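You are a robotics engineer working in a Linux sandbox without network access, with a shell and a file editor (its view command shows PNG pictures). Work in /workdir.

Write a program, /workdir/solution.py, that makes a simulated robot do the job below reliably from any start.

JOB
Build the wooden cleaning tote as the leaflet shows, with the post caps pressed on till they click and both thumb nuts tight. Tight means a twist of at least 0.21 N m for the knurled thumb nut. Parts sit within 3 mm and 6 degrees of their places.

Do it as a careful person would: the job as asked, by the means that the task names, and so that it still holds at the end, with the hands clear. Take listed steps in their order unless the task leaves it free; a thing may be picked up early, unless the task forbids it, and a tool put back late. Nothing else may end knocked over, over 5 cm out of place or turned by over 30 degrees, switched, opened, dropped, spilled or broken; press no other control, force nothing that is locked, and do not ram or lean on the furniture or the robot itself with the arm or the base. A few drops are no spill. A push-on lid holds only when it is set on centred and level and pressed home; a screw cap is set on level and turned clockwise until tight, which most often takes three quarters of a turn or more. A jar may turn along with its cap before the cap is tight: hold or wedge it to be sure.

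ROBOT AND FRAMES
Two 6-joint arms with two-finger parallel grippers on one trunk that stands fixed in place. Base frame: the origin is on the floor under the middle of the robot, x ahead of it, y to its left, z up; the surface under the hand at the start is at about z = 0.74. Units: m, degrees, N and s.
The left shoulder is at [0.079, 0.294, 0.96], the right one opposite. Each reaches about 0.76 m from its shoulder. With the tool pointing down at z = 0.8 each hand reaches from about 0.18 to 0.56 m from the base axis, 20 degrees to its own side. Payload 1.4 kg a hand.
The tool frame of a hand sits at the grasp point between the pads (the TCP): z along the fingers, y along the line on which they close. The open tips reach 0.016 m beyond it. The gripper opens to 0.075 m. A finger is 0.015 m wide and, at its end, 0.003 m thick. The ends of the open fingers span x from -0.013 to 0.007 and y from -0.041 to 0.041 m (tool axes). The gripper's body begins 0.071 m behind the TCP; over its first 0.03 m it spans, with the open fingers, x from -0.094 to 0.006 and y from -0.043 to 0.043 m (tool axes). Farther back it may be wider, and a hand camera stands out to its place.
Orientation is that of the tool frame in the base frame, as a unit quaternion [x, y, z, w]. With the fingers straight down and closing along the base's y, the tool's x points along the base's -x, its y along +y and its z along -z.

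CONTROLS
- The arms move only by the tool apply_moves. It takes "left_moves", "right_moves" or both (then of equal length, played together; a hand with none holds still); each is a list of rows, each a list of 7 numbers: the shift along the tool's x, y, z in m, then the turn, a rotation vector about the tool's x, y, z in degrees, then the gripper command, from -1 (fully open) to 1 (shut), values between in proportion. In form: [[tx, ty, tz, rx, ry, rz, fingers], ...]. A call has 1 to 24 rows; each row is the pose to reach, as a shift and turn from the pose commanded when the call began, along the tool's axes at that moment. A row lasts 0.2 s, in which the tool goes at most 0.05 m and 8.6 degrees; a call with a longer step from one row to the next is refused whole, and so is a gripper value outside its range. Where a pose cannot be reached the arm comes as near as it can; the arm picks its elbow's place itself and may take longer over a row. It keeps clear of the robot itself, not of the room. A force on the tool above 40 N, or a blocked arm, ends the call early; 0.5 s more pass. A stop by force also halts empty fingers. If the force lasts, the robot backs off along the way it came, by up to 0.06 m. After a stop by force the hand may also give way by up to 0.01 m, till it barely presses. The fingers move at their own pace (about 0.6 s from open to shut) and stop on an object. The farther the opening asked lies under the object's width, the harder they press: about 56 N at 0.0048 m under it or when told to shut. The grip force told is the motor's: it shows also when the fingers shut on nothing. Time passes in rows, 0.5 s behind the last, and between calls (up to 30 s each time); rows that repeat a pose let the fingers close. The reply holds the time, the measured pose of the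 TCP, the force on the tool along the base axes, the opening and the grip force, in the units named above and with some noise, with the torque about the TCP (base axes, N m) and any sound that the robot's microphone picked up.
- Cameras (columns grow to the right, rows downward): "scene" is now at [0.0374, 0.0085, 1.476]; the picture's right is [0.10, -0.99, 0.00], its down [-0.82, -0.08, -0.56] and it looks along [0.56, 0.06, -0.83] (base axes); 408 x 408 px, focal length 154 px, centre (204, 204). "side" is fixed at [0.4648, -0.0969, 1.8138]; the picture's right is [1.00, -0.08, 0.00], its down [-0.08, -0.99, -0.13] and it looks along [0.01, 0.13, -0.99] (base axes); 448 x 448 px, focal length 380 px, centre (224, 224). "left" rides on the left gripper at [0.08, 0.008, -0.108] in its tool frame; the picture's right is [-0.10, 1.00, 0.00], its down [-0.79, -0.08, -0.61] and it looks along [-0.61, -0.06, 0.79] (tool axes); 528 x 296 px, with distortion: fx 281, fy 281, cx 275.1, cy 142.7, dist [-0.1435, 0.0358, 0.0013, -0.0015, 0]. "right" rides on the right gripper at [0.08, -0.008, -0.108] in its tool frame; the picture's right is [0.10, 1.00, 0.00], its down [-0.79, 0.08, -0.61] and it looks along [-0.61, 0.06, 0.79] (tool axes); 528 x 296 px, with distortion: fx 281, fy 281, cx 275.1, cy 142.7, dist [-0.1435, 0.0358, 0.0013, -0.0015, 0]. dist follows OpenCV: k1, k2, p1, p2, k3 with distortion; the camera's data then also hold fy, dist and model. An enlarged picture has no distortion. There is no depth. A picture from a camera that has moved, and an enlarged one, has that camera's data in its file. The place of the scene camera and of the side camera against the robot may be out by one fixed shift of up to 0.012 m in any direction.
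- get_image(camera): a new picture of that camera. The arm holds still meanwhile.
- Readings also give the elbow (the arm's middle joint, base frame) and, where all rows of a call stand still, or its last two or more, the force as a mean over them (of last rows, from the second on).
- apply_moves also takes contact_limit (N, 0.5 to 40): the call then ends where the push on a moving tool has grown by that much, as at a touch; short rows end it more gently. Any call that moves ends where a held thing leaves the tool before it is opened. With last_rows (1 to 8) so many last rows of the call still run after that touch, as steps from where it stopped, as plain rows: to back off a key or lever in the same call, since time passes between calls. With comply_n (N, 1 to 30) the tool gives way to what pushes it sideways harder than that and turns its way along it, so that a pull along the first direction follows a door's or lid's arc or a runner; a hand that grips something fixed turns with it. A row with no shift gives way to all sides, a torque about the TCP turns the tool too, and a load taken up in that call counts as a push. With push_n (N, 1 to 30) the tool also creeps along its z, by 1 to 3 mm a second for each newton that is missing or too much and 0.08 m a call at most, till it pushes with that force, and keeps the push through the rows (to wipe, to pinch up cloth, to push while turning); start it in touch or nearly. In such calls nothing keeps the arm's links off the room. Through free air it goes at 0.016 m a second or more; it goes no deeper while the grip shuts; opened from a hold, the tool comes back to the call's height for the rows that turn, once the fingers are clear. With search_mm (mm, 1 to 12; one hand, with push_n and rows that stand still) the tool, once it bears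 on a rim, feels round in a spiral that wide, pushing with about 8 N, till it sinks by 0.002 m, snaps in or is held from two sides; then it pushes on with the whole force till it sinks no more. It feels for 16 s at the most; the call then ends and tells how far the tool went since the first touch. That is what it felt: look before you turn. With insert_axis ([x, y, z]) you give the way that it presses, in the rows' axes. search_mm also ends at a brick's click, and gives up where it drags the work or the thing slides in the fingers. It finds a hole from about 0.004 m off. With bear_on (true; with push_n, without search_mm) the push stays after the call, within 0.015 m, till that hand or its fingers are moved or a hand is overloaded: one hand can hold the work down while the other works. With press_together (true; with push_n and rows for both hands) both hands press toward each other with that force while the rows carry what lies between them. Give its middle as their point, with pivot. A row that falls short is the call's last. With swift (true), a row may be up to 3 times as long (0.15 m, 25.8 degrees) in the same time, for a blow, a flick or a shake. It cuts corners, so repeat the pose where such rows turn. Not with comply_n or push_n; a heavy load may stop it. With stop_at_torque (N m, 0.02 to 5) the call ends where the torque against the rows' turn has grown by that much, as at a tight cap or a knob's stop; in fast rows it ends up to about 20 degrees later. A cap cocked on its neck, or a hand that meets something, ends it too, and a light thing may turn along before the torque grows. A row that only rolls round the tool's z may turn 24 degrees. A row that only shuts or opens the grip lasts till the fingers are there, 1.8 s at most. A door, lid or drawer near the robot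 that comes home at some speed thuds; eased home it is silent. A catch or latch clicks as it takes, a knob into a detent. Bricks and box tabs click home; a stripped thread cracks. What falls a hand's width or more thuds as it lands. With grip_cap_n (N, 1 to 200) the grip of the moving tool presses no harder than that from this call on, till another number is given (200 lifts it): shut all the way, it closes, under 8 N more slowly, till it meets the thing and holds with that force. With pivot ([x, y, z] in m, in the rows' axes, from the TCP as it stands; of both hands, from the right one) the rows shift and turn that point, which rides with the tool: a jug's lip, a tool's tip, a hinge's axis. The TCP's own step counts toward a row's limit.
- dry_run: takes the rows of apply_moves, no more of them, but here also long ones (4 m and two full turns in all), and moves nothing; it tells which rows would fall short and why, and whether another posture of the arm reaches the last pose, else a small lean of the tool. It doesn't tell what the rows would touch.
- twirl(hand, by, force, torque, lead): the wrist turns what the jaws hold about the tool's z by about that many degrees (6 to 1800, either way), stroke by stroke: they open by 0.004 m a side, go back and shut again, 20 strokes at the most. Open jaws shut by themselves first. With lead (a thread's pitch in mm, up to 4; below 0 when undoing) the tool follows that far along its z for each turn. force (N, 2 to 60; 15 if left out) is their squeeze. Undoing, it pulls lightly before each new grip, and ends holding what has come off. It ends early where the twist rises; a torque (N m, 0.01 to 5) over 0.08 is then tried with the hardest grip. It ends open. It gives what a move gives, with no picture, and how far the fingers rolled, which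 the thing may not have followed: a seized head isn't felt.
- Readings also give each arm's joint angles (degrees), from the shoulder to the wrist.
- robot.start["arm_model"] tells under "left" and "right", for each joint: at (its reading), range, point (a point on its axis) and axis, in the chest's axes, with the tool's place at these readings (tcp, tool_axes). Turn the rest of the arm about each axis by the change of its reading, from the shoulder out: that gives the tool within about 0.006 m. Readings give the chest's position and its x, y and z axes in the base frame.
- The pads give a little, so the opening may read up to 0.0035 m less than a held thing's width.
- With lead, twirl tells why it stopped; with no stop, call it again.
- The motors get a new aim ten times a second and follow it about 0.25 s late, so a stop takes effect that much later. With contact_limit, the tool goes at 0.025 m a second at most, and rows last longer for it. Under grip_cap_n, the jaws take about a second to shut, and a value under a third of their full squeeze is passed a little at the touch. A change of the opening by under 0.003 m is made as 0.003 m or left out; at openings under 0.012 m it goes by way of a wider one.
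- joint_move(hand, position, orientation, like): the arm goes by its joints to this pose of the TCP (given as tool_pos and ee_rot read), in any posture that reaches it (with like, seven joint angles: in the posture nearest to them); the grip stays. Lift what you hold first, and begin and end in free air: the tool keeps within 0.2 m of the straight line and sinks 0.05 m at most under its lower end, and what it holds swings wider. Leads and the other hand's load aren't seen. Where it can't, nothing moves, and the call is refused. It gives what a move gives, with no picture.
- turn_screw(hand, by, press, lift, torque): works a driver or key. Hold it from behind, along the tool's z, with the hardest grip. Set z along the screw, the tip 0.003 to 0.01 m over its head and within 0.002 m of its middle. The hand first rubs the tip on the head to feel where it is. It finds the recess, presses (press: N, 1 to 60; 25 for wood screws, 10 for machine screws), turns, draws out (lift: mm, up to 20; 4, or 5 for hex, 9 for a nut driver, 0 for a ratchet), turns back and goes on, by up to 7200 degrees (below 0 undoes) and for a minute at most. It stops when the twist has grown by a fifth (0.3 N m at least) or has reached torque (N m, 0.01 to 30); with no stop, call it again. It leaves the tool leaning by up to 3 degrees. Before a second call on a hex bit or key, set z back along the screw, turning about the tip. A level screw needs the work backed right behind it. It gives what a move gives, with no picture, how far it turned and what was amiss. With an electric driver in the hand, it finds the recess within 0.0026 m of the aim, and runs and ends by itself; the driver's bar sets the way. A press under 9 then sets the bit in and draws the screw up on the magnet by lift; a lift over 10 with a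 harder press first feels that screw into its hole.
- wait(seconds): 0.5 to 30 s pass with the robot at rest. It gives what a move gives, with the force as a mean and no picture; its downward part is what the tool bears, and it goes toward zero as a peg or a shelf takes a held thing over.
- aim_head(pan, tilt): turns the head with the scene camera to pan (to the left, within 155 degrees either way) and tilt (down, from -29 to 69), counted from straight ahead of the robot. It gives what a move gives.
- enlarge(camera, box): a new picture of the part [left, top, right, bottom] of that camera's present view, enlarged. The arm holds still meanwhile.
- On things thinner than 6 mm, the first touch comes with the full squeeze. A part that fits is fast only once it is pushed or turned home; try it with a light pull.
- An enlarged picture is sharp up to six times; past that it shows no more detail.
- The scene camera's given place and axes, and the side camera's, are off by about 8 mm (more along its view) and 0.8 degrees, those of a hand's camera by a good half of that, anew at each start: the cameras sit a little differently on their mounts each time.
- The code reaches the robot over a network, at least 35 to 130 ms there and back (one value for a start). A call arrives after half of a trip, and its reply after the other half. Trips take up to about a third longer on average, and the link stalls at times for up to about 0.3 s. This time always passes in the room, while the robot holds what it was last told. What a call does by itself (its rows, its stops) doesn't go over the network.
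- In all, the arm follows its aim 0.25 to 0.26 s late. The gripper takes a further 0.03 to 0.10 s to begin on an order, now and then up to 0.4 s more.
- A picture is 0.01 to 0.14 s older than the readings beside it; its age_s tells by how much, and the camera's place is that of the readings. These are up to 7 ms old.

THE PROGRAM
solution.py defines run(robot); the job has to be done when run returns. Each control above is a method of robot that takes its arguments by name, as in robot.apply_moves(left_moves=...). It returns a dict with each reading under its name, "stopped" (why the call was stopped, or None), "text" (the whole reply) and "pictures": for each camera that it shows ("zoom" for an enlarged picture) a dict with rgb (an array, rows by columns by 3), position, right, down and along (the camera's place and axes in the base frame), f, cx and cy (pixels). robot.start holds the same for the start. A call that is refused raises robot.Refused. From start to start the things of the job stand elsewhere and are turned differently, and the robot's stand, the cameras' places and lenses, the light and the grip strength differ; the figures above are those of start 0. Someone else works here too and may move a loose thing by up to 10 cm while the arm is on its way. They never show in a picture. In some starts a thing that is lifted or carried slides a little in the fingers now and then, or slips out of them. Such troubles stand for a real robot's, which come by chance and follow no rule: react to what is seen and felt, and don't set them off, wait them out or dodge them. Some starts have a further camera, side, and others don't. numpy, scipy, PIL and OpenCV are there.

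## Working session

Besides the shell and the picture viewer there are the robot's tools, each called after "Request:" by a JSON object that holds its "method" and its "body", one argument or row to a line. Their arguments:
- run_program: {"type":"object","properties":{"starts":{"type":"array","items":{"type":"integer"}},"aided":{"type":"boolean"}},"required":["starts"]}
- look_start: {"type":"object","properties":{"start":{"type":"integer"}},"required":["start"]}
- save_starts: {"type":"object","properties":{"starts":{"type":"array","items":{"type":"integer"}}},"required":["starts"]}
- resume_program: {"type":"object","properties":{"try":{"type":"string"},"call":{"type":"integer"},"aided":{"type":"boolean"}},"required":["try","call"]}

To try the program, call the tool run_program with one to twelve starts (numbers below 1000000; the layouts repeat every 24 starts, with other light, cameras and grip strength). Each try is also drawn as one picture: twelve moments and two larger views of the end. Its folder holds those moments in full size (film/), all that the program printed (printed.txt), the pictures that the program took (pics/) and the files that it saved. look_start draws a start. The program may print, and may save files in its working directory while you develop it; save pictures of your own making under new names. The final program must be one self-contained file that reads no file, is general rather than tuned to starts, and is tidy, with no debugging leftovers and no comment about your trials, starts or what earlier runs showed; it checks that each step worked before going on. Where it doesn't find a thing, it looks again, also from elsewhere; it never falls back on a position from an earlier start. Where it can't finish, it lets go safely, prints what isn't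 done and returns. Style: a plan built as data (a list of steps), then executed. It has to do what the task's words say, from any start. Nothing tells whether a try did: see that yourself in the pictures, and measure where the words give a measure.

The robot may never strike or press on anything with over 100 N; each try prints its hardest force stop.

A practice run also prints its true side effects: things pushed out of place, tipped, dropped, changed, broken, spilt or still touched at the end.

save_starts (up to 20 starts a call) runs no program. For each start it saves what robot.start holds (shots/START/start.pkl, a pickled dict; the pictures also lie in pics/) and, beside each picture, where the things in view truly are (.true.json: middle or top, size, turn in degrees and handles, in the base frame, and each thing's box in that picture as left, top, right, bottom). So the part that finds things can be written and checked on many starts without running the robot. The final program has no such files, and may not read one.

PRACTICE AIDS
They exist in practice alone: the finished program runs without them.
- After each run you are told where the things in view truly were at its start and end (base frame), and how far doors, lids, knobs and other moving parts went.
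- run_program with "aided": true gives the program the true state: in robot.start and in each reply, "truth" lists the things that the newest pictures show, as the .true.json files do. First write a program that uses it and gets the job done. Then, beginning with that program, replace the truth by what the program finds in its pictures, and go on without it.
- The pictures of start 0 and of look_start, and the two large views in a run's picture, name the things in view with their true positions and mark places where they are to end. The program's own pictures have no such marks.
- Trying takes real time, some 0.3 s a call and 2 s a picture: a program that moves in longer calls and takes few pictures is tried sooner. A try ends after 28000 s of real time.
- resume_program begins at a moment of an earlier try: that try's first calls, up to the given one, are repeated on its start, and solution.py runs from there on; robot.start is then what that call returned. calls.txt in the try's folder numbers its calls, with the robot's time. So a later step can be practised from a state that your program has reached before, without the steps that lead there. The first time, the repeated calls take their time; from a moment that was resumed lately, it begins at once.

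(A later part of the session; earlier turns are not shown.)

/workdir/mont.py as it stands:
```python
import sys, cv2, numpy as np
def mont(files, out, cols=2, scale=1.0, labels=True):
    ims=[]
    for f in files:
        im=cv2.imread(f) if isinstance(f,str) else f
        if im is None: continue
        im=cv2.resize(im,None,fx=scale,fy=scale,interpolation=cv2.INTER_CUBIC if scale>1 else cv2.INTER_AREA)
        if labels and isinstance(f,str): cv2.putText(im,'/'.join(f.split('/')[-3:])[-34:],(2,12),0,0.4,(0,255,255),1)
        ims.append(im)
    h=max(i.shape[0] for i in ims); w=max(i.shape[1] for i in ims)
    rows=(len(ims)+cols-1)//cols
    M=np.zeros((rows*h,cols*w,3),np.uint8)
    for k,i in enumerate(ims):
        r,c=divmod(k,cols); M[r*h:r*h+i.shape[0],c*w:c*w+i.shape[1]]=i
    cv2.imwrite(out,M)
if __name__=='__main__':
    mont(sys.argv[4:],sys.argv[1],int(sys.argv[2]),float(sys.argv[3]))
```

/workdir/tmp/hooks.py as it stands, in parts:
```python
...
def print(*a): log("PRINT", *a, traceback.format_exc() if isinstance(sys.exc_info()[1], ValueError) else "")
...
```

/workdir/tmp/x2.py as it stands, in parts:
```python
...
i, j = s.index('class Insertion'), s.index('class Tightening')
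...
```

View /workdir/tmp/m.jpg

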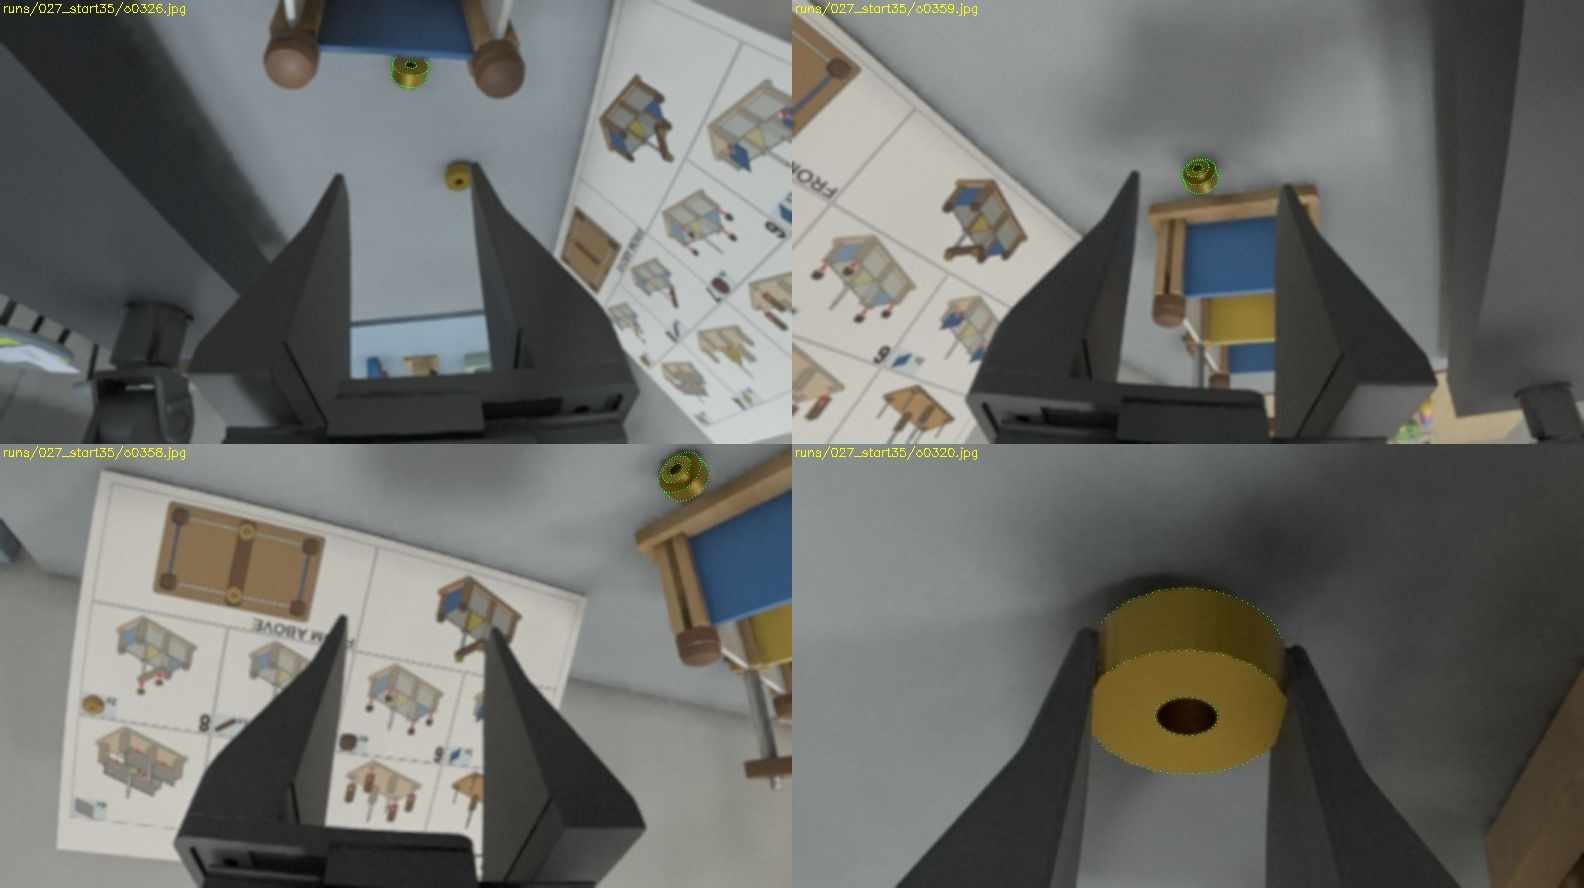

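View /workdir/runs/027_start40/film.png

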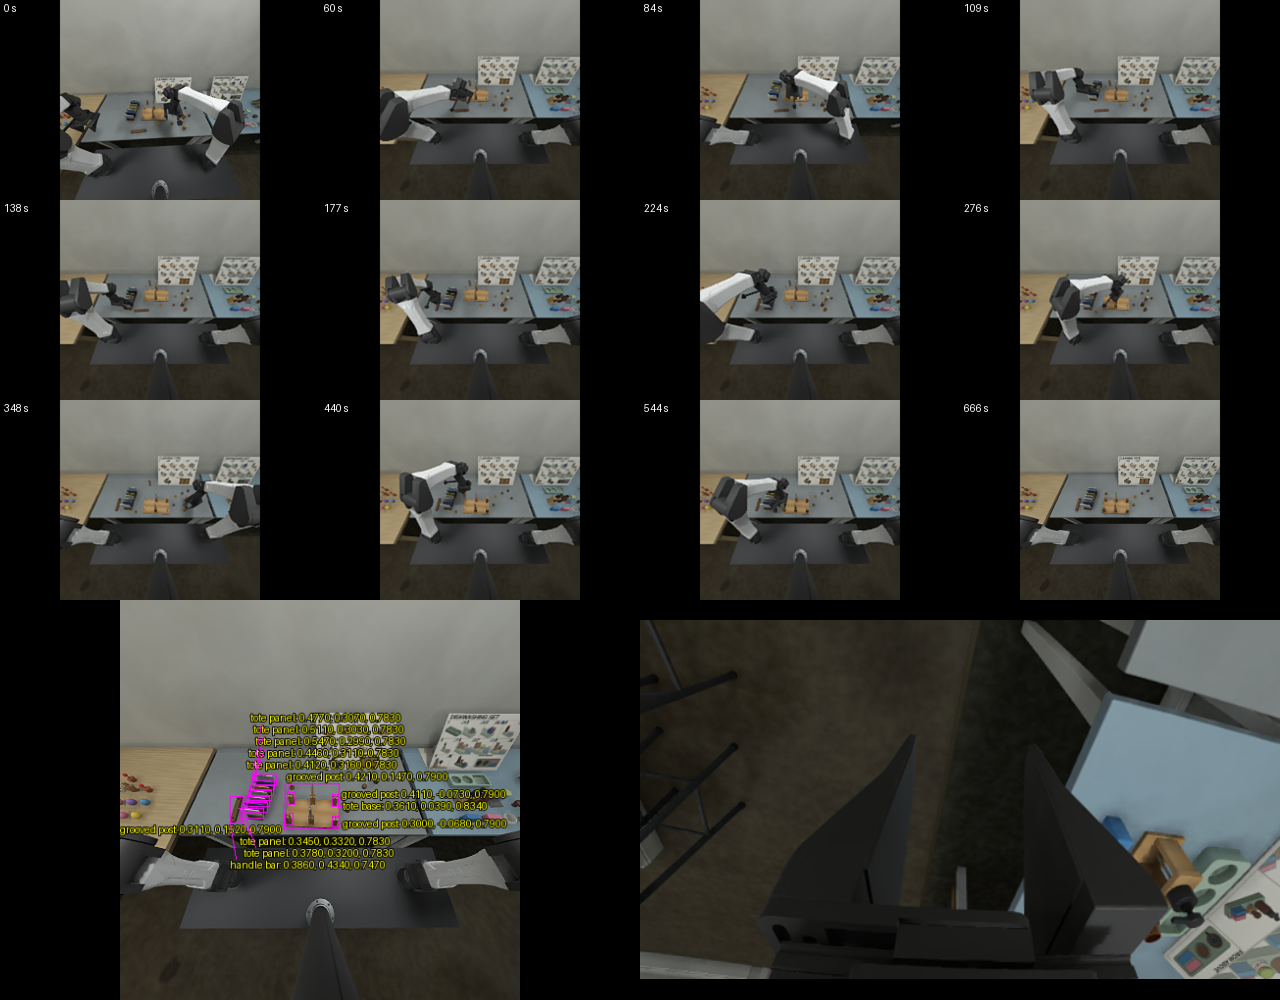

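```bash
cd /workdir && awk -F'[][]' '{split($2,a," "); if (a[1]>=395 && a[1]<=420) print}' runs/027_start40/out.txt | cut -c1-190 | sed 's/  */ /g' | head -60; grep "see.*panel" runs/027_start40/out.txt | cut -c1-100 | head -30; grep -n "haul" runs/027_start40/out.txt | cut -c1-150
```

```text
[ 395 617] see#190 nut True s0.74 e237 su13 tier0/1 yellow d [-0.9 0.1 -6.4 -0.6 0.5 -0. ] 
[ 395 617] best_haul base 3.3 left [350.8 42.6] -> [350. 80.] turn 0 blockers [] (0.0)
[ 395 617] STEP put in the yellow divider real 918 cpu 106
[ 395 617] PRINT put in the yellow divider: no yellow divider is to be seen 
[ 396 621] route room 40 mid 40 40 via [17 32 61 82 10 49 51 14 84 78 5 24]
[ 399 630] PRINT put in the yellow divider: something holds the hand back 
[ 400 631] route room 40 mid 40 40 via [ 85 -1 97 84 -5 0 85 -2 103 79 -2 0]
[ 401 632] swing l p[ 77. 514. 981.] q[ 86. -4. 108. 73. 2. 1.] (0.0)
[ 409 632] see#191 base True s0.70 e2619 su2 tier0/3 wood d [ 0.1 -0.1 0.4 -0. -0. -0. ] 
[ 409 632] see#192 leaflet True s0.90 e417 su0 tier0/1 None d [-0.2 -0. 0.1 -0. 0.1 -0. ] 
[ 409 632] see#193 rack True s0.71 e1935 su1 tier1/3 None d [1. 0.2 0. 0.1 0.2 0.5] 
[ 409 632] see#194 bar True s0.84 e296 su0 tier0/1 brown d [ 0.1 0.1 -0.1 -0. 0. 0. ] 
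[ 409 632] see#195 nut True s0.87 e110 su0 tier0/1 yellow d [ 0. -0. -0. 0. 0. 0.] 
[ 409 632] see#196 nut True s0.78 e92 su16 tier0/1 yellow d [ 1.1 -4.6 -0.2 -0.2 0. -0. ] 
[ 409 632] see#197 cap True s0.86 e135 su0 tier0/1 brown d [ 0. -0. -0. -0. -0. 0.] 
[ 409 632] see#198 cap True s0.87 e120 su0 tier0/1 brown d [ 0. 0. -0. -0. -0. 0.] 
[ 409 632] see#199 cap True s0.87 e121 su0 tier0/1 brown d [ 0. -0. -0.1 -0. -0. 0. ] 
[ 409 632] see#200 cap True s0.84 e109 su0 tier0/1 brown d [ 0.1 -0. -0.1 -0. -0. 0. ] 
[ 409 632] see#201 panel True s0.51 e106 su0 tier0/1 white d [-0. 0. 0. 0. 0.1 -0. ] 
[ 409 632] see#202 panel True s0.91 e303 su1 tier0/1 blue d [-0.1 0.1 -0.2 0. -0.1 -0. ] 
[ 409 632] see#203 panel True s0.92 e297 su1 tier0/1 white d [-0. 0.1 -0.2 0. -0. -0. ] 
[ 409 632] see#204 panel True s0.90 e281 su1 tier0/1 white d [-0. 0.1 -0.1 -0. -0.1 -0. ] 
[ 409 632] see#205 panel True s0.50 e88 su1 tier0/1 wood d [ 0. -0.1 -0. -0.2 -0.1 0.1] 
[ 409 632] see#206 panel True s0.51 e93 su4 tier0/1 white d [-0.3 0.1 -0.1 0. 0.2 0.2] 
[ 409 632] see#207 panel True s0.90 e257 su1 tier0/1 white d [ 0. 0.1 -0.1 -0. -0.1 -0. ] 
[ 409 632] survey missing [] (2.8)
[ 409 632] recover missing [] (2.8)
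[ 409 632] PRINT put in the yellow divider: no yellow divider is to be seen 
[ 417 632] see#208 base True s0.71 e2680 su1 tier0/3 wood d [ 0.1 -0.1 0.3 -0. -0. -0. ] 
[ 417 632] see#209 leaflet True s0.90 e419 su0 tier0/1 None d [-0.2 -0. 0.1 -0. 0.1 -0. ] 
[ 417 632] see#210 rack True s0.71 e1934 su0 tier0/3 None d [-0. -0. 0. 0. 0. -0.] 
[ 417 632] see#211 bar True s0.84 e297 su0 tier0/1 brown d [ 0. 0. -0.1 -0. 0. 0. ] 
[ 417 632] see#212 nut True s0.85 e107 su0 tier0/1 yellow d [ 0. -0. -0. 0. 0. 0.] 
[ 417 632] see#213 nut True s0.78 e91 su0 tier0/1 yellow d [ 0. -0. -0. 0. 0. 0.] 
[ 417 632] see#214 cap True s0.84 e132 su0 tier0/1 brown d [ 0. -0. -0. 0. -0. 0.] 
[ 417 632] see#215 cap True s0.87 e121 su0 tier0/1 brown d [ 0. 0. -0. 0. -0. 0.] 
[ 417 632] see#216 cap True s0.86 e120 su0 tier0/1 brown d [ 0. -0. -0.1 -0. -0. 0. ] 
[ 417 632] see#217 cap True s0.83 e108 su0 tier0/1 brown d [ 0. -0. -0.1 0. -0. 0. ] 
[ 417 632] see#218 panel True s0.52 e111 su0 tier0/1 white d [-0. 0. -0. 0. 0. -0.] 
[ 417 632] see#219 panel True s0.91 e301 su0 tier0/1 blue d [-0.1 0. -0.1 -0. -0. -0. ] 
[ 417 632] see#220 panel True s0.92 e298 su0 tier0/1 white d [-0.1 0.1 -0.1 0. -0. 0. ] 
[ 417 632] see#221 panel True s0.91 e282 su0 tier0/1 white d [-0. 0.1 -0.1 0. -0. 0. ] 
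[ 417 632] see#222 panel True s0.50 e92 su1 tier0/1 wood d [ 0. -0.1 0. -0.1 -0. 0.1] 
[ 417 632] see#223 panel True s0.53 e99 su2 tier0/1 white d [-0.2 0.1 -0. 0. 0.1 0.1] 
[ 417 632] see#224 panel True s0.90 e254 su0 tier0/1 white d [ 0. 0. -0. -0. -0. -0.] 
[ 417 632] survey missing [] (2.9)
[ 417 632] recover missing [] (2.9)
[ 417 632] PRINT put in the yellow divider: no yellow divider is to be seen 
[  11   10]   see#15 panel True s0.77 e228 su1 tier0/1 white d [ 0.2 -0.2 -0.2 -0.5 -0.1  0. ] 
[  11   10]   see#16 panel True s0.87 e262 su2 tier0/1 blue d [ 0.3  0.2 -0.4 -0.1 -0.3 -0.4] 
[  11   10]   see#17 panel True s0.90 e264 su2 tier0/1 white d [ 0.3 -0.2 -0.3 -0.7 -0.3 -0.4] 
[  11   10]   see#18 panel True s0.89 e256 su2 tier0/1 white d [ 0.3 -0.4 -0.3 -1.  -0.2 -0.4] 
[  11   10]   see#19 panel True s0.87 e238 su2 tier0/1 yellow d [ 0.3 -0.2 -0.3 -0.8 -0.2 -0.4] 
[  11   10]   see#20 panel True s0.80 e205 su1 tier0/1 blue d [ 0.2  0.2 -0.3  0.1 -0.3 -0.5] 
[  11   10]   see#21 panel True s0.87 e226 su2 tier0/1 white d [ 0.3 -0.6 -0.3 -1.2 -0.2 -0.4] 
[  51  109]   see#35 panel True s0.81 e389 su3 tier0/1 white d [-0.2 -0.  -0.2  0.3  0.1  0.1] 
[ 116  209]   see#69 panel True s0.52 e110 su0 tier0/1 white d [-0.1  0.1 -0.   0.   0.1 -0. ] 
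[ 116  209]   see#70 panel True s0.91 e303 su2 tier0/1 blue d [-0.  -0.1 -0.1 -0.1 -0.   0.1] 
[ 116  209]   see#71 panel True s0.92 e297 su2 tier0/1 white d [-0.1  0.4 -0.3  0.2 -0.   0.1] 
[ 116  209]   see#72 panel True s0.90 e279 su6 tier0/1 white d [-0.2  0.5 -0.2  0.2 -0.1  0.1] 
[ 116  209]   see#73 panel True s0.48 e82 su3 tier0/1 wood d [ 0.1 -0.3 -0.1 -0.5 -0.1  0.1] 
[ 116  209]   see#74 panel True s0.46 e69 su3 tier0/1 white d [-0.2 -0.1 -0.1 -0.3  0.1  0.2] 
[ 116  209]   see#75 panel True s0.89 e253 su5 tier0/1 white d [-0.2  0.2  0.  -0.1 -0.2 -0.1] 
[ 374  575]   see#176 panel True s0.51 e108 su0 tier0/1 white d [-0.   0.   0.   0.   0.1 -0. ] 
[ 374  575]   see#177 panel True s0.91 e302 su1 tier0/1 blue d [-0.  -0.  -0.1 -0.  -0.   0. ] 
[ 374  575]   see#178 panel True s0.92 e299 su1 tier0/1 white d [-0.   0.1 -0.2  0.  -0.   0. ] 
[ 374  575]   see#179 panel True s0.91 e284 su2 tier0/1 white d [-0.   0.2 -0.1  0.  -0.1  0. ] 
[ 374  575]   see#180 panel True s0.51 e93 su1 tier0/1 wood d [-0.  -0.1 -0.  -0.2 -0.   0.1] 
[ 374  575]   see#181 panel True s0.47 e75 su2 tier0/1 white d [-0.2 -0.  -0.  -0.   0.1  0.2] 
[ 374  575]   see#182 panel True s0.90 e258 su1 tier0/1 white d [-0.1  0.1 -0.  -0.  -0.1 -0. ] 
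[ 409  632]   see#201 panel True s0.51 e106 su0 tier0/1 white d [-0.   0.   0.   0.   0.1 -0. ] 
[ 409  632]   see#202 panel True s0.91 e303 su1 tier0/1 blue d [-0.1  0.1 -0.2  0.  -0.1 -0. ] 
[ 409  632]   see#203 panel True s0.92 e297 su1 tier0/1 white d [-0.   0.1 -0.2  0.  -0.  -0. ] 
[ 409  632]   see#204 panel True s0.90 e281 su1 tier0/1 white d [-0.   0.1 -0.1 -0.  -0.1 -0. ] 
[ 409  632]   see#205 panel True s0.50 e88 su1 tier0/1 wood d [ 0.  -0.1 -0.  -0.2 -0.1  0.1] 
[ 409  632]   see#206 panel True s0.51 e93 su4 tier0/1 white d [-0.3  0.1 -0.1  0.   0.2  0.2] 
[ 409  632]   see#207 panel True s0.90 e257 su1 tier0/1 white d [ 0.   0.1 -0.1 -0.  -0.1 -0. ] 
[ 417  632]   see#218 panel True s0.52 e111 su0 tier0/1 white d [-0.  0. -0.  0.  0. -0.] 
83:[  46   96]  best_haul rack 1.5 left [540.8 275.9] -> [428.3 315.9] turn 0 blockers [] (0.1)
107:[  78  140]  best_haul base 8.5 left [487.9  46.1] -> [350.  80.] turn 0 blockers ['bar', 'nut'] (2.3)
160:[ 116  209]  best_haul base 7.0 left [487.4  45.3] -> [350.  40.] turn 0 blockers ['nut'] (1.6)
488:[ 395  617]  best_haul base 3.3 left [350.8  42.6] -> [350.  80.] turn 0 blockers [] (0.0)
```

```bash
cd /workdir && cat src/50_arm.py src/40_space.py
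```

```text
# --------------------------------------------------------------------- arm

FULL_GAP = 0.075
PARKED = np.array([85, -3, 108, 75, 0, 0]) * DEG
FAST, STEADY, GENTLE = 0.15, 0.06, 0.025


class Arm:
    """Moves one arm and takes its pictures.  Poses are true ones unless they are called read or commanded."""

    def __init__(self, robot, world, side):
        self.robot, self.world, self.side = robot, world, side
        self.reply = robot.start
        self.command = self.read()
        self.opening = self.gap()
        self.parked = self.snapped = False
        self.tool = Tool(world.belief, side, backward(side, self.command))
        self.mount = inverse(self.command) @ camera_pose(robot.start["pictures"][side])
        self.camera = Camera(world.belief, self.tool, self.mount, spread((3, 3, 5.5), 0.3))

    def read(self):
        turned = Rotation.from_quat(self.reply[self.side + "_ee_rot"]).as_matrix()
        return pose(self.reply[self.side + "_tool_pos"], turned)

    def gap(self):
        return self.reply[self.side + "_finger_gap"]

    def twist(self):
        """The torque about the vertical that resists a clockwise turn."""
        return self.reply[self.side + "_torque"][2]

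    def load(self):
        return next(iter(self.world.children(self.tool)), None)

    def holds(self, width):
        return self.opening == 0 and abs(self.gap() - width) < min(4 * MM, 0.6 * width)

    def space(self, gap=None, but=()):
        return Space(self.world, self.tool, self.gap() if gap is None else gap, self.load(), but)

    def aim(self, T):
        """What is read when the tool truly is at T."""
        q = backward(self.side, T)
        if not np.isfinite(q).all():
            raise OutOfReach("a place is out of reach")
        return forward(self.side, self.tool.as_read(q))

    def note(self, reply):
        self.reply, self.parked = reply, False
        self.snapped |= any(line.startswith("heard") and ("snap" in line or "click" in line)
                            for line in reply["text"].splitlines())
        q = backward(self.side, self.read())
        if np.isfinite(q).all():
            self.tool.moved(q)

    def send(self, commands, torque=None):
        """Plays a row for each commanded pose, and more rows where a step is too long for one.

        With a torque, the rows end where the twist has grown by that much; the result tells whether they did.
        """
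        fingers = float(np.clip(1 - 2 * self.opening / FULL_GAP, -1, 1))
        options, poses = {"stop_at_torque": torque} if torque else {}, []
        for A, B in zip([self.command, *commands], commands):
            step = to_twist(inverse(A) @ B)
            count = 1 + int(max(norm(step[:3]) / 0.04, norm(step[3:]) / (7.6 * DEG)))
            poses += [between(A, B, (k + 1) / count) for k in range(count)]
        for first in range(0, len(poses), 24):
            batch = poses[first:first + 24]
            twists = [to_twist(inverse(self.command) @ T) for T in batch]
            rows = [[*map(float, v[:3]), *map(float, v[3:] / DEG), fingers] for v in twists]
            self.note(self.robot.apply_moves(**{self.side + "_moves": rows}, **options))
            stop, short = self.reply["stopped"], "out of reach" in self.reply["text"]
            self.command = self.read() if stop or short else batch[-1]
            if stop and torque and "torque" in stop:
                return True
            if stop:
                raise (Trouble if "left the tool" in stop else Blocked)("the arm was " + stop)
            if short:
                raise OutOfReach("the arm is at the end of its reach")
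        return False

    def follow(self, commands, speed):
        """Leads the command through some poses, at one speed in m/s or one for each, starting and ending gently."""
        commands = [self.command, *commands]
        legs = np.array([to_twist(inverse(A) @ B) for A, B in zip(commands, commands[1:])])
        lengths = np.maximum(norm(legs[:, :3]), 0.25 * norm(legs[:, 3:])) + 1e-9
        marks = np.r_[0, np.cumsum(lengths / speed)]
        count = int(np.ceil(marks[-1] / 0.2)) + 2 * (lengths.sum() > 0.02)
        pace = np.minimum(np.minimum(np.arange(count) + 1, count - np.arange(count)), 3)
        places = np.interp(np.cumsum(pace) / pace.sum() * marks[-1], marks, np.arange(len(marks)))
        self.send([between(commands[k], commands[k + 1], t - k) for t in places for k in [min(int(t), len(legs) - 1)]])

    def keep_up(self, most):
        """Takes the push off and gives up if the hand trails its command by more than friction explains."""
        if norm(self.command[:3, 3] - self.read()[:3, 3] - 3 * MM * UP) > most:
            self.follow([self.read()], STEADY)
            raise Trouble("something holds the hand back")

    def swing(self, q):
        """Goes round all that is known to a posture, the slower the less room there is."""
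        space = self.space(max(self.gap(), self.opening))
        route = space.route(self.tool.true(self.tool.q), q)
        postures = np.linspace(route[:-1], route[1:], 11, axis=1)[:, 1:].reshape(-1, 6)
        self.command = self.read()
        self.follow(forward(self.side, self.tool.as_read(postures)), np.clip(4.5 * space.room(postures)[0], STEADY, FAST))
        self.keep_up(0.03)

    def travel(self, T):
        self.swing(self.tool.true(backward(self.side, self.aim(T))))

    def park(self):
        if not self.parked:
            self.swing(PARKED * (SIDES[self.side], 1, 1, 1, 1, 1))
            self.parked = True

    def glide(self, T, speed=STEADY):
        """Goes straight to T, by as much as the tool is away from it."""
        start = self.tool.world()
        self.command = self.read()
        self.follow([self.aim(between(start, T, share)) for share in (0.25, 0.5, 0.75, 1)], speed)

    def rise(self, height, speed=STEADY):
        """Goes straight up, as far as the arm reaches and no nearer to anything overhead."""
        poses, space = raised(self.tool.world(), np.linspace(0, height, 12)), self.space()
        room = space.room(backward(self.side, poses))[0]
        blocked = np.isinf(space.reach(poses)) | ((room < 4 * MM) & (room < np.maximum.accumulate(room) - 4 * MM))
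        with suppress(OutOfReach):
            self.glide(poses[blocked[1:].argmax() if blocked[1:].any() else -1], speed)

    def miss(self, T, points):
        """How far points that ride with the tool are from where they would be with the tool at T."""
        return apply(self.tool.world(), points) - apply(T, points)

    def settle(self, T, points, across, height, tries=6):
        """Works against sag and friction until the points are within the given distances of their places."""
        for _ in range(tries):
            miss = self.miss(T, points)
            if norm(miss[:, :2]).max() < across and np.abs(miss[:, 2]).max() < height:
                return True
            with suppress(OutOfReach):
                self.send([self.command @ from_twist(0.75 * to_twist(inverse(self.read()) @ self.aim(T)))])
            self.keep_up(0.022)
        return False

    def grip(self, opening):
        self.opening = opening
        self.send([self.command])

    def snap(self, box=None):
        if box is None:
            data = self.robot.get_image(camera=self.side)["pictures"][self.side]
        else:
            data = self.robot.enlarge(camera=self.side, box=[int(v) for v in box])["pictures"]["zoom"]
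        self.tool.moved(backward(self.side, camera_pose(data) @ inverse(self.mount)))
        return Picture(data, self.camera)

    def look(self, around=None, radius=0.0):
        """A picture with the hand masked out, enlarged around a point if one is given."""
        box = None
        if around is not None:
            lens = self.robot.start["pictures"][self.side]
            point = apply(inverse(self.camera.world()), around)
            size = np.array(lens["rgb"].shape[1::-1])
            half = size * np.clip(lens["f"] * radius / point[2] / size[1], 0.1, 0.5)
            middle = np.clip(point[:2] / point[2] * lens["f"] + (lens["cx"], lens["cy"]), half, size - half)
            box = np.r_[middle - half, middle + half]
        picture = self.snap(box)
        tips = np.vstack([FINGER_BACK[:3], FINGER_FRONT[:4]])
        roots = np.vstack([FINGER_BACK[2:], FINGER_FRONT[3:], FINGER_ROOT, [(7, 0, -13)]])
        body = np.array([(x, y, z) for x, z in ((-60, -25), (-40, -100)) for y in (-100, 100)])
        for points in finger_points(tips, self.gap()) + finger_points(roots, self.gap()) + [body]:
            picture.cover(apply(inverse(self.camera.T), points * MM))
        return picture

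    def find_fingers(self):
        """Learns where the camera sits on the hand."""
        for opening, box in ((0.008, (140, 80, 410, 230)), (0.037, (140, 80, 410, 230)), (FULL_GAP, None)):
            self.grip(opening)
            picture = self.snap(box)
            match = Fit(picture, fingers_shape(self.gap()), *self.world.belief.relative(self.tool, self.camera)[:2]).best()
            if match and match.score > 0.6:
                self.world.belief.update(self.tool, self.camera, match)


# -------------------------------------------------------------- free space

def balls(radius, *points):
    return np.array([(*p, radius) for p in points], float)


FINGER_BALLS = np.vstack([
    balls(1.5, (5.5, 1.5, 14.5), (-2, 1.5, 13.5), (-8, 1.5, 7.5), (-14, 1.5, 1)),
    balls(2.5, (4.5, 2.5, 6), (-3, 2.5, 3)),
    balls(3.5, (3.5, 3.5, -3), (-7, 3.5, -5), (-18, 3.5, -7)),
    balls(5, (2, 5, -15), (-11, 5, -16), (-25, 5, -17)),
    balls(8, (0, 8, -30), (-17, 8, -30), (-34, 8, -30)),
    balls(11, (0, 11, -47), (-22, 11, -47), (-46, 11, -47), (8, 11, -60), (-18, 11, -66), (-42, 11, -66),
          (-66, 11, -72), (-86, 11, -74))])
HAND_BALLS = np.vstack([
    balls(15, *itertools.product((-81, -56, -32, -7), (-30, 0, 30), (-86,))),
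    balls(40, (-44, 0, -125), (-44, 0, -166)),
    balls(10, (12, 0, -124), (30, 0, -124), (48, 0, -123), (66, 0, -123))])
WRIST_BALLS = balls(38, (-45, 0, 74)) * MM
FOREARM_BALLS = balls(45, (0, 0, 0), (-60, 0, 70), (-60, 0, 130), (-60, 0, 190), (-60, 0, 245)) * MM


def filling(shape, T):
    """Balls that fill the box around a small part at pose T."""
    low, high = shape.bounds()
    radius = (high - low).min() / 2
    axes = [np.linspace(a + radius, b - radius, 1 + round((b - a - 2 * radius) / 0.016)) for a, b in zip(low, high)]
    centres = apply(T, np.array(list(itertools.product(*axes))))
    return np.c_[centres, np.full(len(centres), radius * 1.1)]


class Space:
    """The room that an arm has with a given opening and load, among the known things but those named."""

    FAR = 0.04

    def __init__(self, world, tool, gap, load=None, but=()):
        self.tool, self.side, self.table_z = tool, tool.side, world.table.world()[2, 3]
        self.obstacles = [(thing.shape, thing.world()) for thing in world.things
                          if thing.known() and thing is not load and thing not in but]
        if not world.base.known():
            self.obstacles.append((UNSEEN, np.eye(4)))
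        fingers = [np.c_[points, FINGER_BALLS[:, 3]] for points in finger_points(FINGER_BALLS[:, :3], gap)]
        hand = np.vstack([*fingers, HAND_BALLS, balls(21, (88, 8 * SIDES[self.side], -119))]) * MM
        carried = filling(load.shape, load.T) if load else np.zeros((0, 4))
        self.parts = ((6, np.vstack([carried, hand])), (3, WRIST_BALLS), (2, FOREARM_BALLS))
        self.radii = np.concatenate([part[:, 3] for _, part in self.parts])
        self.may_touch = (self.radii < 4 * MM) | (np.arange(len(self.radii)) < len(carried))

    def centres(self, q):
        frames = chain(self.side, q)
        return np.concatenate([apply(frames[k], part[:, :3]) for k, part in self.parts], -2)

    def room(self, q):
        """For each posture the least distance to anything (negative out of reach) and the height over the table."""
        read = self.tool.as_read(q)
        ok = ((read > JOINT_LOW - 8 * DEG) & (read < JOINT_HIGH + 2 * DEG)).all(-1)
        room, height = np.full(ok.shape, -1.0), np.zeros(ok.shape)
        centres = self.centres(q[ok])
        radii = np.broadcast_to(self.radii, centres.shape[:2])
        heights = centres[..., 2] - radii - self.table_z
        gaps = np.where(self.may_touch & (heights > 0), self.FAR, np.minimum(heights, self.FAR))
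        for shape, T, points in [(*thing, centres) for thing in self.obstacles] + [(BODY, np.eye(4), self.centres(read[ok]))]:
            corners = apply(T, shape.corners())
            near = heights + self.table_z < corners[:, 2].max() + self.FAR
            near[near] = (np.abs(points[near] - corners.mean(0)) - radii[near][:, None]
                          < np.ptp(corners, axis=0) / 2 + self.FAR).all(1)
            if near.any():
                gaps[near] = np.minimum(gaps[near], shape.distance(apply(inverse(T), points[near])) - radii[near])
        room[ok], height[ok] = gaps.min(1), heights.min(1)
        return room, height

    def reach(self, T, heights=(0,)):
        """The strain of holding the tool at poses T, each raised by each of the heights."""
        return np.max([strain(self.tool.as_read(backward(self.side, raised(T, h)))) for h in heights], 0)

    def effort(self, T, heights=(0,), wanted=0.015):
        """The same, plus a cost for having less room than wanted; infinite where the arm does not fit."""
        cost = self.reach(T, heights)
        ok = np.isfinite(cost)
        if ok.any():
            room = self.room(backward(self.side, np.array([raised(T[ok], h) for h in heights])))[0].min(0)
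            cost[ok] += np.where(room > wanted / 10, 3 * np.maximum(1 - room / wanted, 0) ** 2, np.inf)
        return cost

    def route(self, start, goal, wanted=0.03):
        """Four postures from start to goal; the way between them keeps the wanted distance wherever it can."""
        ends = np.array([start, goal])
        (end_room, end_height), end_places = self.room(ends), forward(self.side, ends)[:, :3, 3]
        least = min(wanted / 2.5, end_room.min() - 1.5 * MM)

        def costs(routes):
            t = np.linspace(0, 1, count)[:, None]
            q = routes[:, :-1, None] * (1 - t) + routes[:, 1:, None] * t
            places = forward(self.side, q)[..., :3, 3]
            steps = norm(np.diff(places, axis=2)) + 0.05 * norm(np.diff(q, axis=2))
            room, height = (value[..., 1:] for value in self.room(q))
            needed = (end_room - 3 * MM + 0.2 * norm(places[..., 1:, None, :] - end_places)).min(-1)
            lack = np.maximum(np.minimum(needed, 0.9 * wanted) - room, 0).max((1, 2))
            burden = 30 * np.maximum(1 - room / wanted, 0) ** 2 + 10 * np.maximum(1 - height / 0.11, 0) ** 2
            burden = (steps * burden).sum((1, 2))
            blocked = ((room < least) | (height < min(0, end_height.min() - MM))).any((1, 2))
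            return np.c_[steps.sum((1, 2)) + burden + 300 * lack + 1000 * blocked, burden, lack]

        best = start + np.outer(np.linspace(0, 1, 4), goal - start)
        count = int(np.clip(norm(goal - start) / (5 * DEG), 8, 22))
        lowest, burden, lack = costs(best[None])[0]
        for k, scale in enumerate((1, 0.6, 0.3, 0.6) * 6):
            if lowest < 1000 and lack < k * 0.3 * MM + 1e-6 and (burden < 0.15 or k >= 4):
                break
            routes = np.repeat(best[None], 16, 0)
            routes[:, 1:3] += RANDOM.normal((0, -6, -4, 0, 0, 0), (12, 12, 12, 12, 4, 12), (16, 2, 6)) * DEG * scale
            routes[:, 1:3] = np.clip(routes[:, 1:3], JOINT_LOW + JOINT_SPARE, JOINT_HIGH - JOINT_SPARE)
            found = costs(routes)
            if found[:, 0].min() < lowest:
                best, (lowest, burden, lack) = routes[found[:, 0].argmin()], found[found[:, 0].argmin()]
        if lowest >= 1000:
            raise Trouble("there is no free way for the arm")
        return best
```

```bash
cd /workdir && sed -n 60,175p runs/027_start40/out.txt | grep -v "route room\|settle" | cut -c1-150 | sed 's/  */ /g' | head -90; python3 - <<'E'
import cv2,numpy as np
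ims=[cv2.imread('/workdir/runs/027_start40/o%04d.jpg'%n) for n in (68,73,69,74)]
print([i.shape for i in ims])
E
```

```text
[ 28 67] see#26 base True s0.86 e1661 su2 tier0/1 wood d [-1.3 -1.5 -1.9 -0.3 0. -0. ] 
[ 29 73] swing l p[ 80. 514. 974.] q[ 87. -2. 108. 71. 3. 1.] (0.1)
[ 31 80] swing r p[349. 44. 934.] q[50. 38. 63. 69. 11. 49.] (0.1)
[ 32 81] grip 7.5 (0.0)
[ 34 82] grip 36.5 (0.0)
[ 36 84] grip 74.5 (0.0)
[ 38 84] see#27 base True s0.86 e1349 su5 tier0/1 wood d [ 7.8 12.4 0.4 0. -0.6 -0. ] 
[ 39 88] swing r p[447. -85. 927.] q[ 28. 38. 65. 67. -10. -46.] (0.1)
[ 40 88] see#28 base True s0.81 e1141 su10 tier0/1 wood d [-0.9 2.1 0. -0.4 0.1 -0.4] 
[ 41 91] swing r p[335. -42. 891.] q[ 43. 11. 114. 26. 7. 12.] (0.1)
[ 42 91] see#29 base True s0.77 e1337 su4 tier0/1 wood d [ 2.4 -1.9 -4.2 -0.2 0. -0. ] 
[ 43 94] swing r p[ 398. -105. 891.] q[ 25. 15. 110. 29. -16. -31.] (0.1)
[ 44 94] see#30 base True s0.80 e1475 su3 tier0/1 wood d [ 0.3 0.2 -1.1 -0.3 0.1 -0.1] 
[ 45 96] swing r p[363. -24. 930.] q[41. 28. 80. 58. 2. 11.] (0.1)
[ 46 96] see#31 base True s0.83 e1436 su1 tier0/1 wood d [ 0.6 -0.6 -0.1 0.1 -0.2 0.2] 
[ 46 96] STEP look for hidden parts real 184 cpu 38
[ 46 96] STEP draw the rack within reach real 184 cpu 38
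[ 46 96] best_haul rack 1.5 left [540.8 275.9] -> [428.3 315.9] turn 0 blockers [] (0.1)
[ 48 104] swing r p[ 77. -514. 981.] q[-86. -2. 106. 77. 0. -1.] (0.1)
[ 49 109] swing l p[435. 281. 858.] q[ 5. 29. 96. 53. 3. -79.] (0.1)
[ 50 109] see#32 rack True s0.77 e2048 su13 tier0/1 None d [ 6.7 -2. -2.1 -0.3 0.3 -1.2] 
[ 50 109] see base None
[ 50 109] see bar None
[ 51 109] see#35 panel True s0.81 e389 su3 tier0/1 white d [-0.2 -0. -0.2 0.3 0.1 0.1] 
[ 58 117] grip 3.5 (0.0)
[ 60 118] see#36 rack True s0.74 e1699 su1 tier0/1 None d [ 2.7 1.7 -1. -0.6 0.3 -0.2] 
[ 62 120] see#37 rack True s0.72 e1624 su2 tier0/1 None d [ 4.5 3. -1.6 -0.7 0.2 -0.2] 
[ 64 122] see#38 rack True s0.66 e1382 su1 tier0/3 None d [ 2.1 0.2 -0.9 -0.6 0.4 -0.1] 
[ 66 124] see#39 rack True s0.69 e1479 su1 tier0/3 None d [ 1. 0.6 -1. -1. 0.4 -0. ] 
[ 68 126] see#40 rack True s0.52 e858 su3 tier0/3 None d [-0.4 0.9 -3.5 -0.5 0.6 0.1] 
[ 70 128] see#41 rack True s0.57 e1011 su2 tier0/3 None d [ 1.6 0.4 -0.5 -1.3 0.5 -0.1] 
[ 72 130] see#42 rack True s0.55 e947 su2 tier0/3 None d [ 0.1 2. -2.4 -0.3 0.2 -0.1] 
[ 74 133] see#43 rack True s0.62 e1208 su1 tier0/3 None d [ 1. 0.8 0.8 -0.7 0.6 0. ] 
[ 76 138] grip 23.5 (0.0)
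[ 78 140] see#44 rack True s0.61 e1318 su4 tier0/3 None d [ 0.8 -0.3 1.1 -0.3 0.2 0.6] 
[ 78 140] STEP set the base within reach real 269 cpu 45
[ 78 140] best_haul base 8.5 left [487.9 46.1] -> [350. 80.] turn 0 blockers ['bar', 'nut'] (2.3)
[ 78 140] ferry bar [306.6 189.1] 0.5 left [370. 440.] (0.6)
[ 80 152] swing l p[308. 192. 804.] q[-31. 18. 128. 31. 1. 55.] (0.2)
[ 81 152] see#45 bar True s0.82 e369 su11 tier0/1 brown d [ 2. -2.3 1.3 -0.3 -0.2 0.1] 
[ 81 152] see#46 base True s0.86 e499 su17 tier0/1 wood d [-1.1 0.7 -1.2 -0.1 -0. 0.1] 
[ 81 152] see rack None
[ 82 152] see#48 bar True s0.84 e390 su2 tier0/1 brown d [ 0.1 0.1 0.1 -0. 0.1 -0. ] 
[ 88 160] grip 25.0 (0.0)
[ 89 160] see#49 bar True s0.85 e299 su1 tier0/3 brown d [0.5 0.2 0.4 0.1 0.4 0.1] 
[ 91 162] see#50 bar True s0.86 e302 su1 tier0/1 brown d [ 0. -0.1 -0.1 -0. -0.1 -0. ] 
[ 93 172] swing l p[372. 439. 805.] q[ 22. 33. 103. 40. 3. 22.] (0.4)
[ 94 172] see#51 bar True s0.88 e316 su3 tier0/1 brown d [-0.1 0.1 0.4 0. 0.2 -0.1] 
[ 99 178] grip 48.0 (0.0)
[ 101 180] see#52 bar True s0.84 e362 su1 tier0/1 brown d [-0.3 0. -1. -0.1 0. 0.4] 
[ 101 180] ferry nut [367.5 -0.3] 0.4 right [ 290. -135.] (1.6)
[ 102 187] swing l p[ 79. 514. 977.] q[ 87. -4. 109. 71. 4. 0.] (0.1)
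[ 104 197] swing r p[369. 3. 813.] q[ 49. 45. 81. 53. -0. -86.] (0.4)
[ 105 197] see#53 nut False s0.09 e-59 su3 tier0/3 white d [ 1.2 3.8 2.4 0.6 -0.3 0.1] 
[ 105 197] see#54 base True s0.88 e653 su12 tier0/1 wood d [-0.1 0. 3.2 0.1 -0.1 0.6] 
[ 105 197] PRINT set the base within reach: something has been moved 
[ 108 209] swing r p[ 79. -514. 976.] q[-86. -1. 106. 76. -0. -2.] (0.1)
[ 116 209] see#55 base True s0.80 e2025 su1 tier0/1 wood d [ 0. -0.1 0.2 -0. 0. 0. ] 
[ 116 209] see#56 leaflet True s0.89 e412 su1 tier0/1 None d [-0.2 0. 0.1 -0. 0.1 0. ] 
[ 116 209] see#57 rack True s0.71 e1922 su2 tier0/3 None d [-0.6 1.2 0.1 0.1 0.1 0.2] 
[ 116 209] see#58 bar True s0.84 e295 su7 tier0/1 brown d [ 3.3 -1. -0.1 -0. 0. -0.4] 
[ 116 209] see#59 post True s0.90 e530 su0 tier0/1 wood d [ 0. 0. -0.1 -0. 0. -0. ] 
[ 116 209] see#60 post True s0.90 e519 su0 tier0/1 wood d [ 0. -0.1 -0.1 -0. -0. 0. ] 
[ 116 209] see#61 post True s0.89 e472 su0 tier0/1 wood d [ 0. -0. -0. -0. 0. -0.] 
[ 116 209] see#62 post True s0.89 e445 su0 tier0/1 wood d [-0. -0. 0. 0. -0. 0.] 
[ 116 209] see#63 nut True s0.86 e109 su0 tier0/1 yellow d [ 0. 0. -0.1 0. 0. 0. ] 
[ 116 209] see#64 cap True s0.85 e133 su0 tier0/1 brown d [ 0. 0. -0.1 0. -0. 0. ] 
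[ 116 209] see#65 cap True s0.86 e119 su0 tier0/1 brown d [ 0.1 -0. -0.1 0. -0. 0. ] 
[ 116 209] see#66 cap True s0.86 e119 su0 tier0/1 brown d [ 0.1 -0. -0.1 -0. -0. 0. ] 
[ 116 209] see#67 cap True s0.83 e109 su0 tier0/1 brown d [ 0.1 -0. -0.1 -0. -0. 0. ] 
[ 116 209] see#68 nut True s0.83 e111 su0 tier0/1 yellow d [ 0. 0. -0.1 -0. 0. 0. ] 
[ 116 209] find nut True [340.2 87.6 748.6] (0.2)
[ 116 209] see#69 panel True s0.52 e110 su0 tier0/1 white d [-0.1 0.1 -0. 0. 0.1 -0. ] 
[ 116 209] see#70 panel True s0.91 e303 su2 tier0/1 blue d [-0. -0.1 -0.1 -0.1 -0. 0.1] 
[ 116 209] see#71 panel True s0.92 e297 su2 tier0/1 white d [-0.1 0.4 -0.3 0.2 -0. 0.1] 
[ 116 209] see#72 panel True s0.90 e279 su6 tier0/1 white d [-0.2 0.5 -0.2 0.2 -0.1 0.1] 
[ 116 209] see#73 panel True s0.48 e82 su3 tier0/1 wood d [ 0.1 -0.3 -0.1 -0.5 -0.1 0.1] 
[ 116 209] see#74 panel True s0.46 e69 su3 tier0/1 white d [-0.2 -0.1 -0.1 -0.3 0.1 0.2] 
[ 116 209] see#75 panel True s0.89 e253 su5 tier0/1 white d [-0.2 0.2 0. -0.1 -0.2 -0.1] 
[ 116 209] survey missing [] (3.6)
[ 116 209] recover missing [] (3.6)
[ 116 209] best_haul base 7.0 left [487.4 45.3] -> [350. 40.] turn 0 blockers ['nut'] (1.6)
[ 116 209] ferry nut [340.2 87.6] 0.7 left [290. 240.] (1.8)
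[ 118 227] swing l p[335. 86. 806.] q[-45. 27. 113. 37. 3. 91.] (0.2)
[ 119 227] see#76 nut True s0.86 e160 su10 tier0/1 yellow d [ 2.7 -1.8 4.1 -0.2 -0.6 -0.1] 
[ 119 227] see#77 base True s0.73 e641 su38 tier0/1 wood d [-2.1 1.4 -1.4 -0.2 -0.1 0.6] 
[ 120 227] see#78 nut True s0.78 e309 su1 tier0/1 yellow d [-0.4 0. -0.1 0. 0.1 -0. ] 
[ 129 237] grip 26.5 (0.0)
[ 130 237] see#79 nut True s0.76 e255 su1 tier0/3 yellow d [ 0.6 -0.1 0.8 0.1 0.2 0. ] 
[ 132 240] see#80 nut True s0.82 e289 su0 tier0/3 yellow d [ 0. 0. -0. -0. 0.1 -0. ] 
[(687, 1453, 3), (687, 1453, 3), (687, 1453, 3), (687, 1453, 3)]
```

```bash
cd /workdir && python3 - <<'E'
import cv2,numpy as np
ims=[cv2.resize(cv2.imread('/workdir/runs/027_start40/o%04d.jpg'%n)[150:560,200:620],None,fx=1.2,fy=1.2,interpolation=cv2.INTER_CUBIC) for n in (57,73,69)]
cv2.imwrite('tmp/m.jpg',np.hstack(ims))
E
python3 mont.py tmp/m2.jpg 3 0.6 runs/027_start40/o00{36,39,40,42,43,44}.jpg
```

```text
(no output)
```

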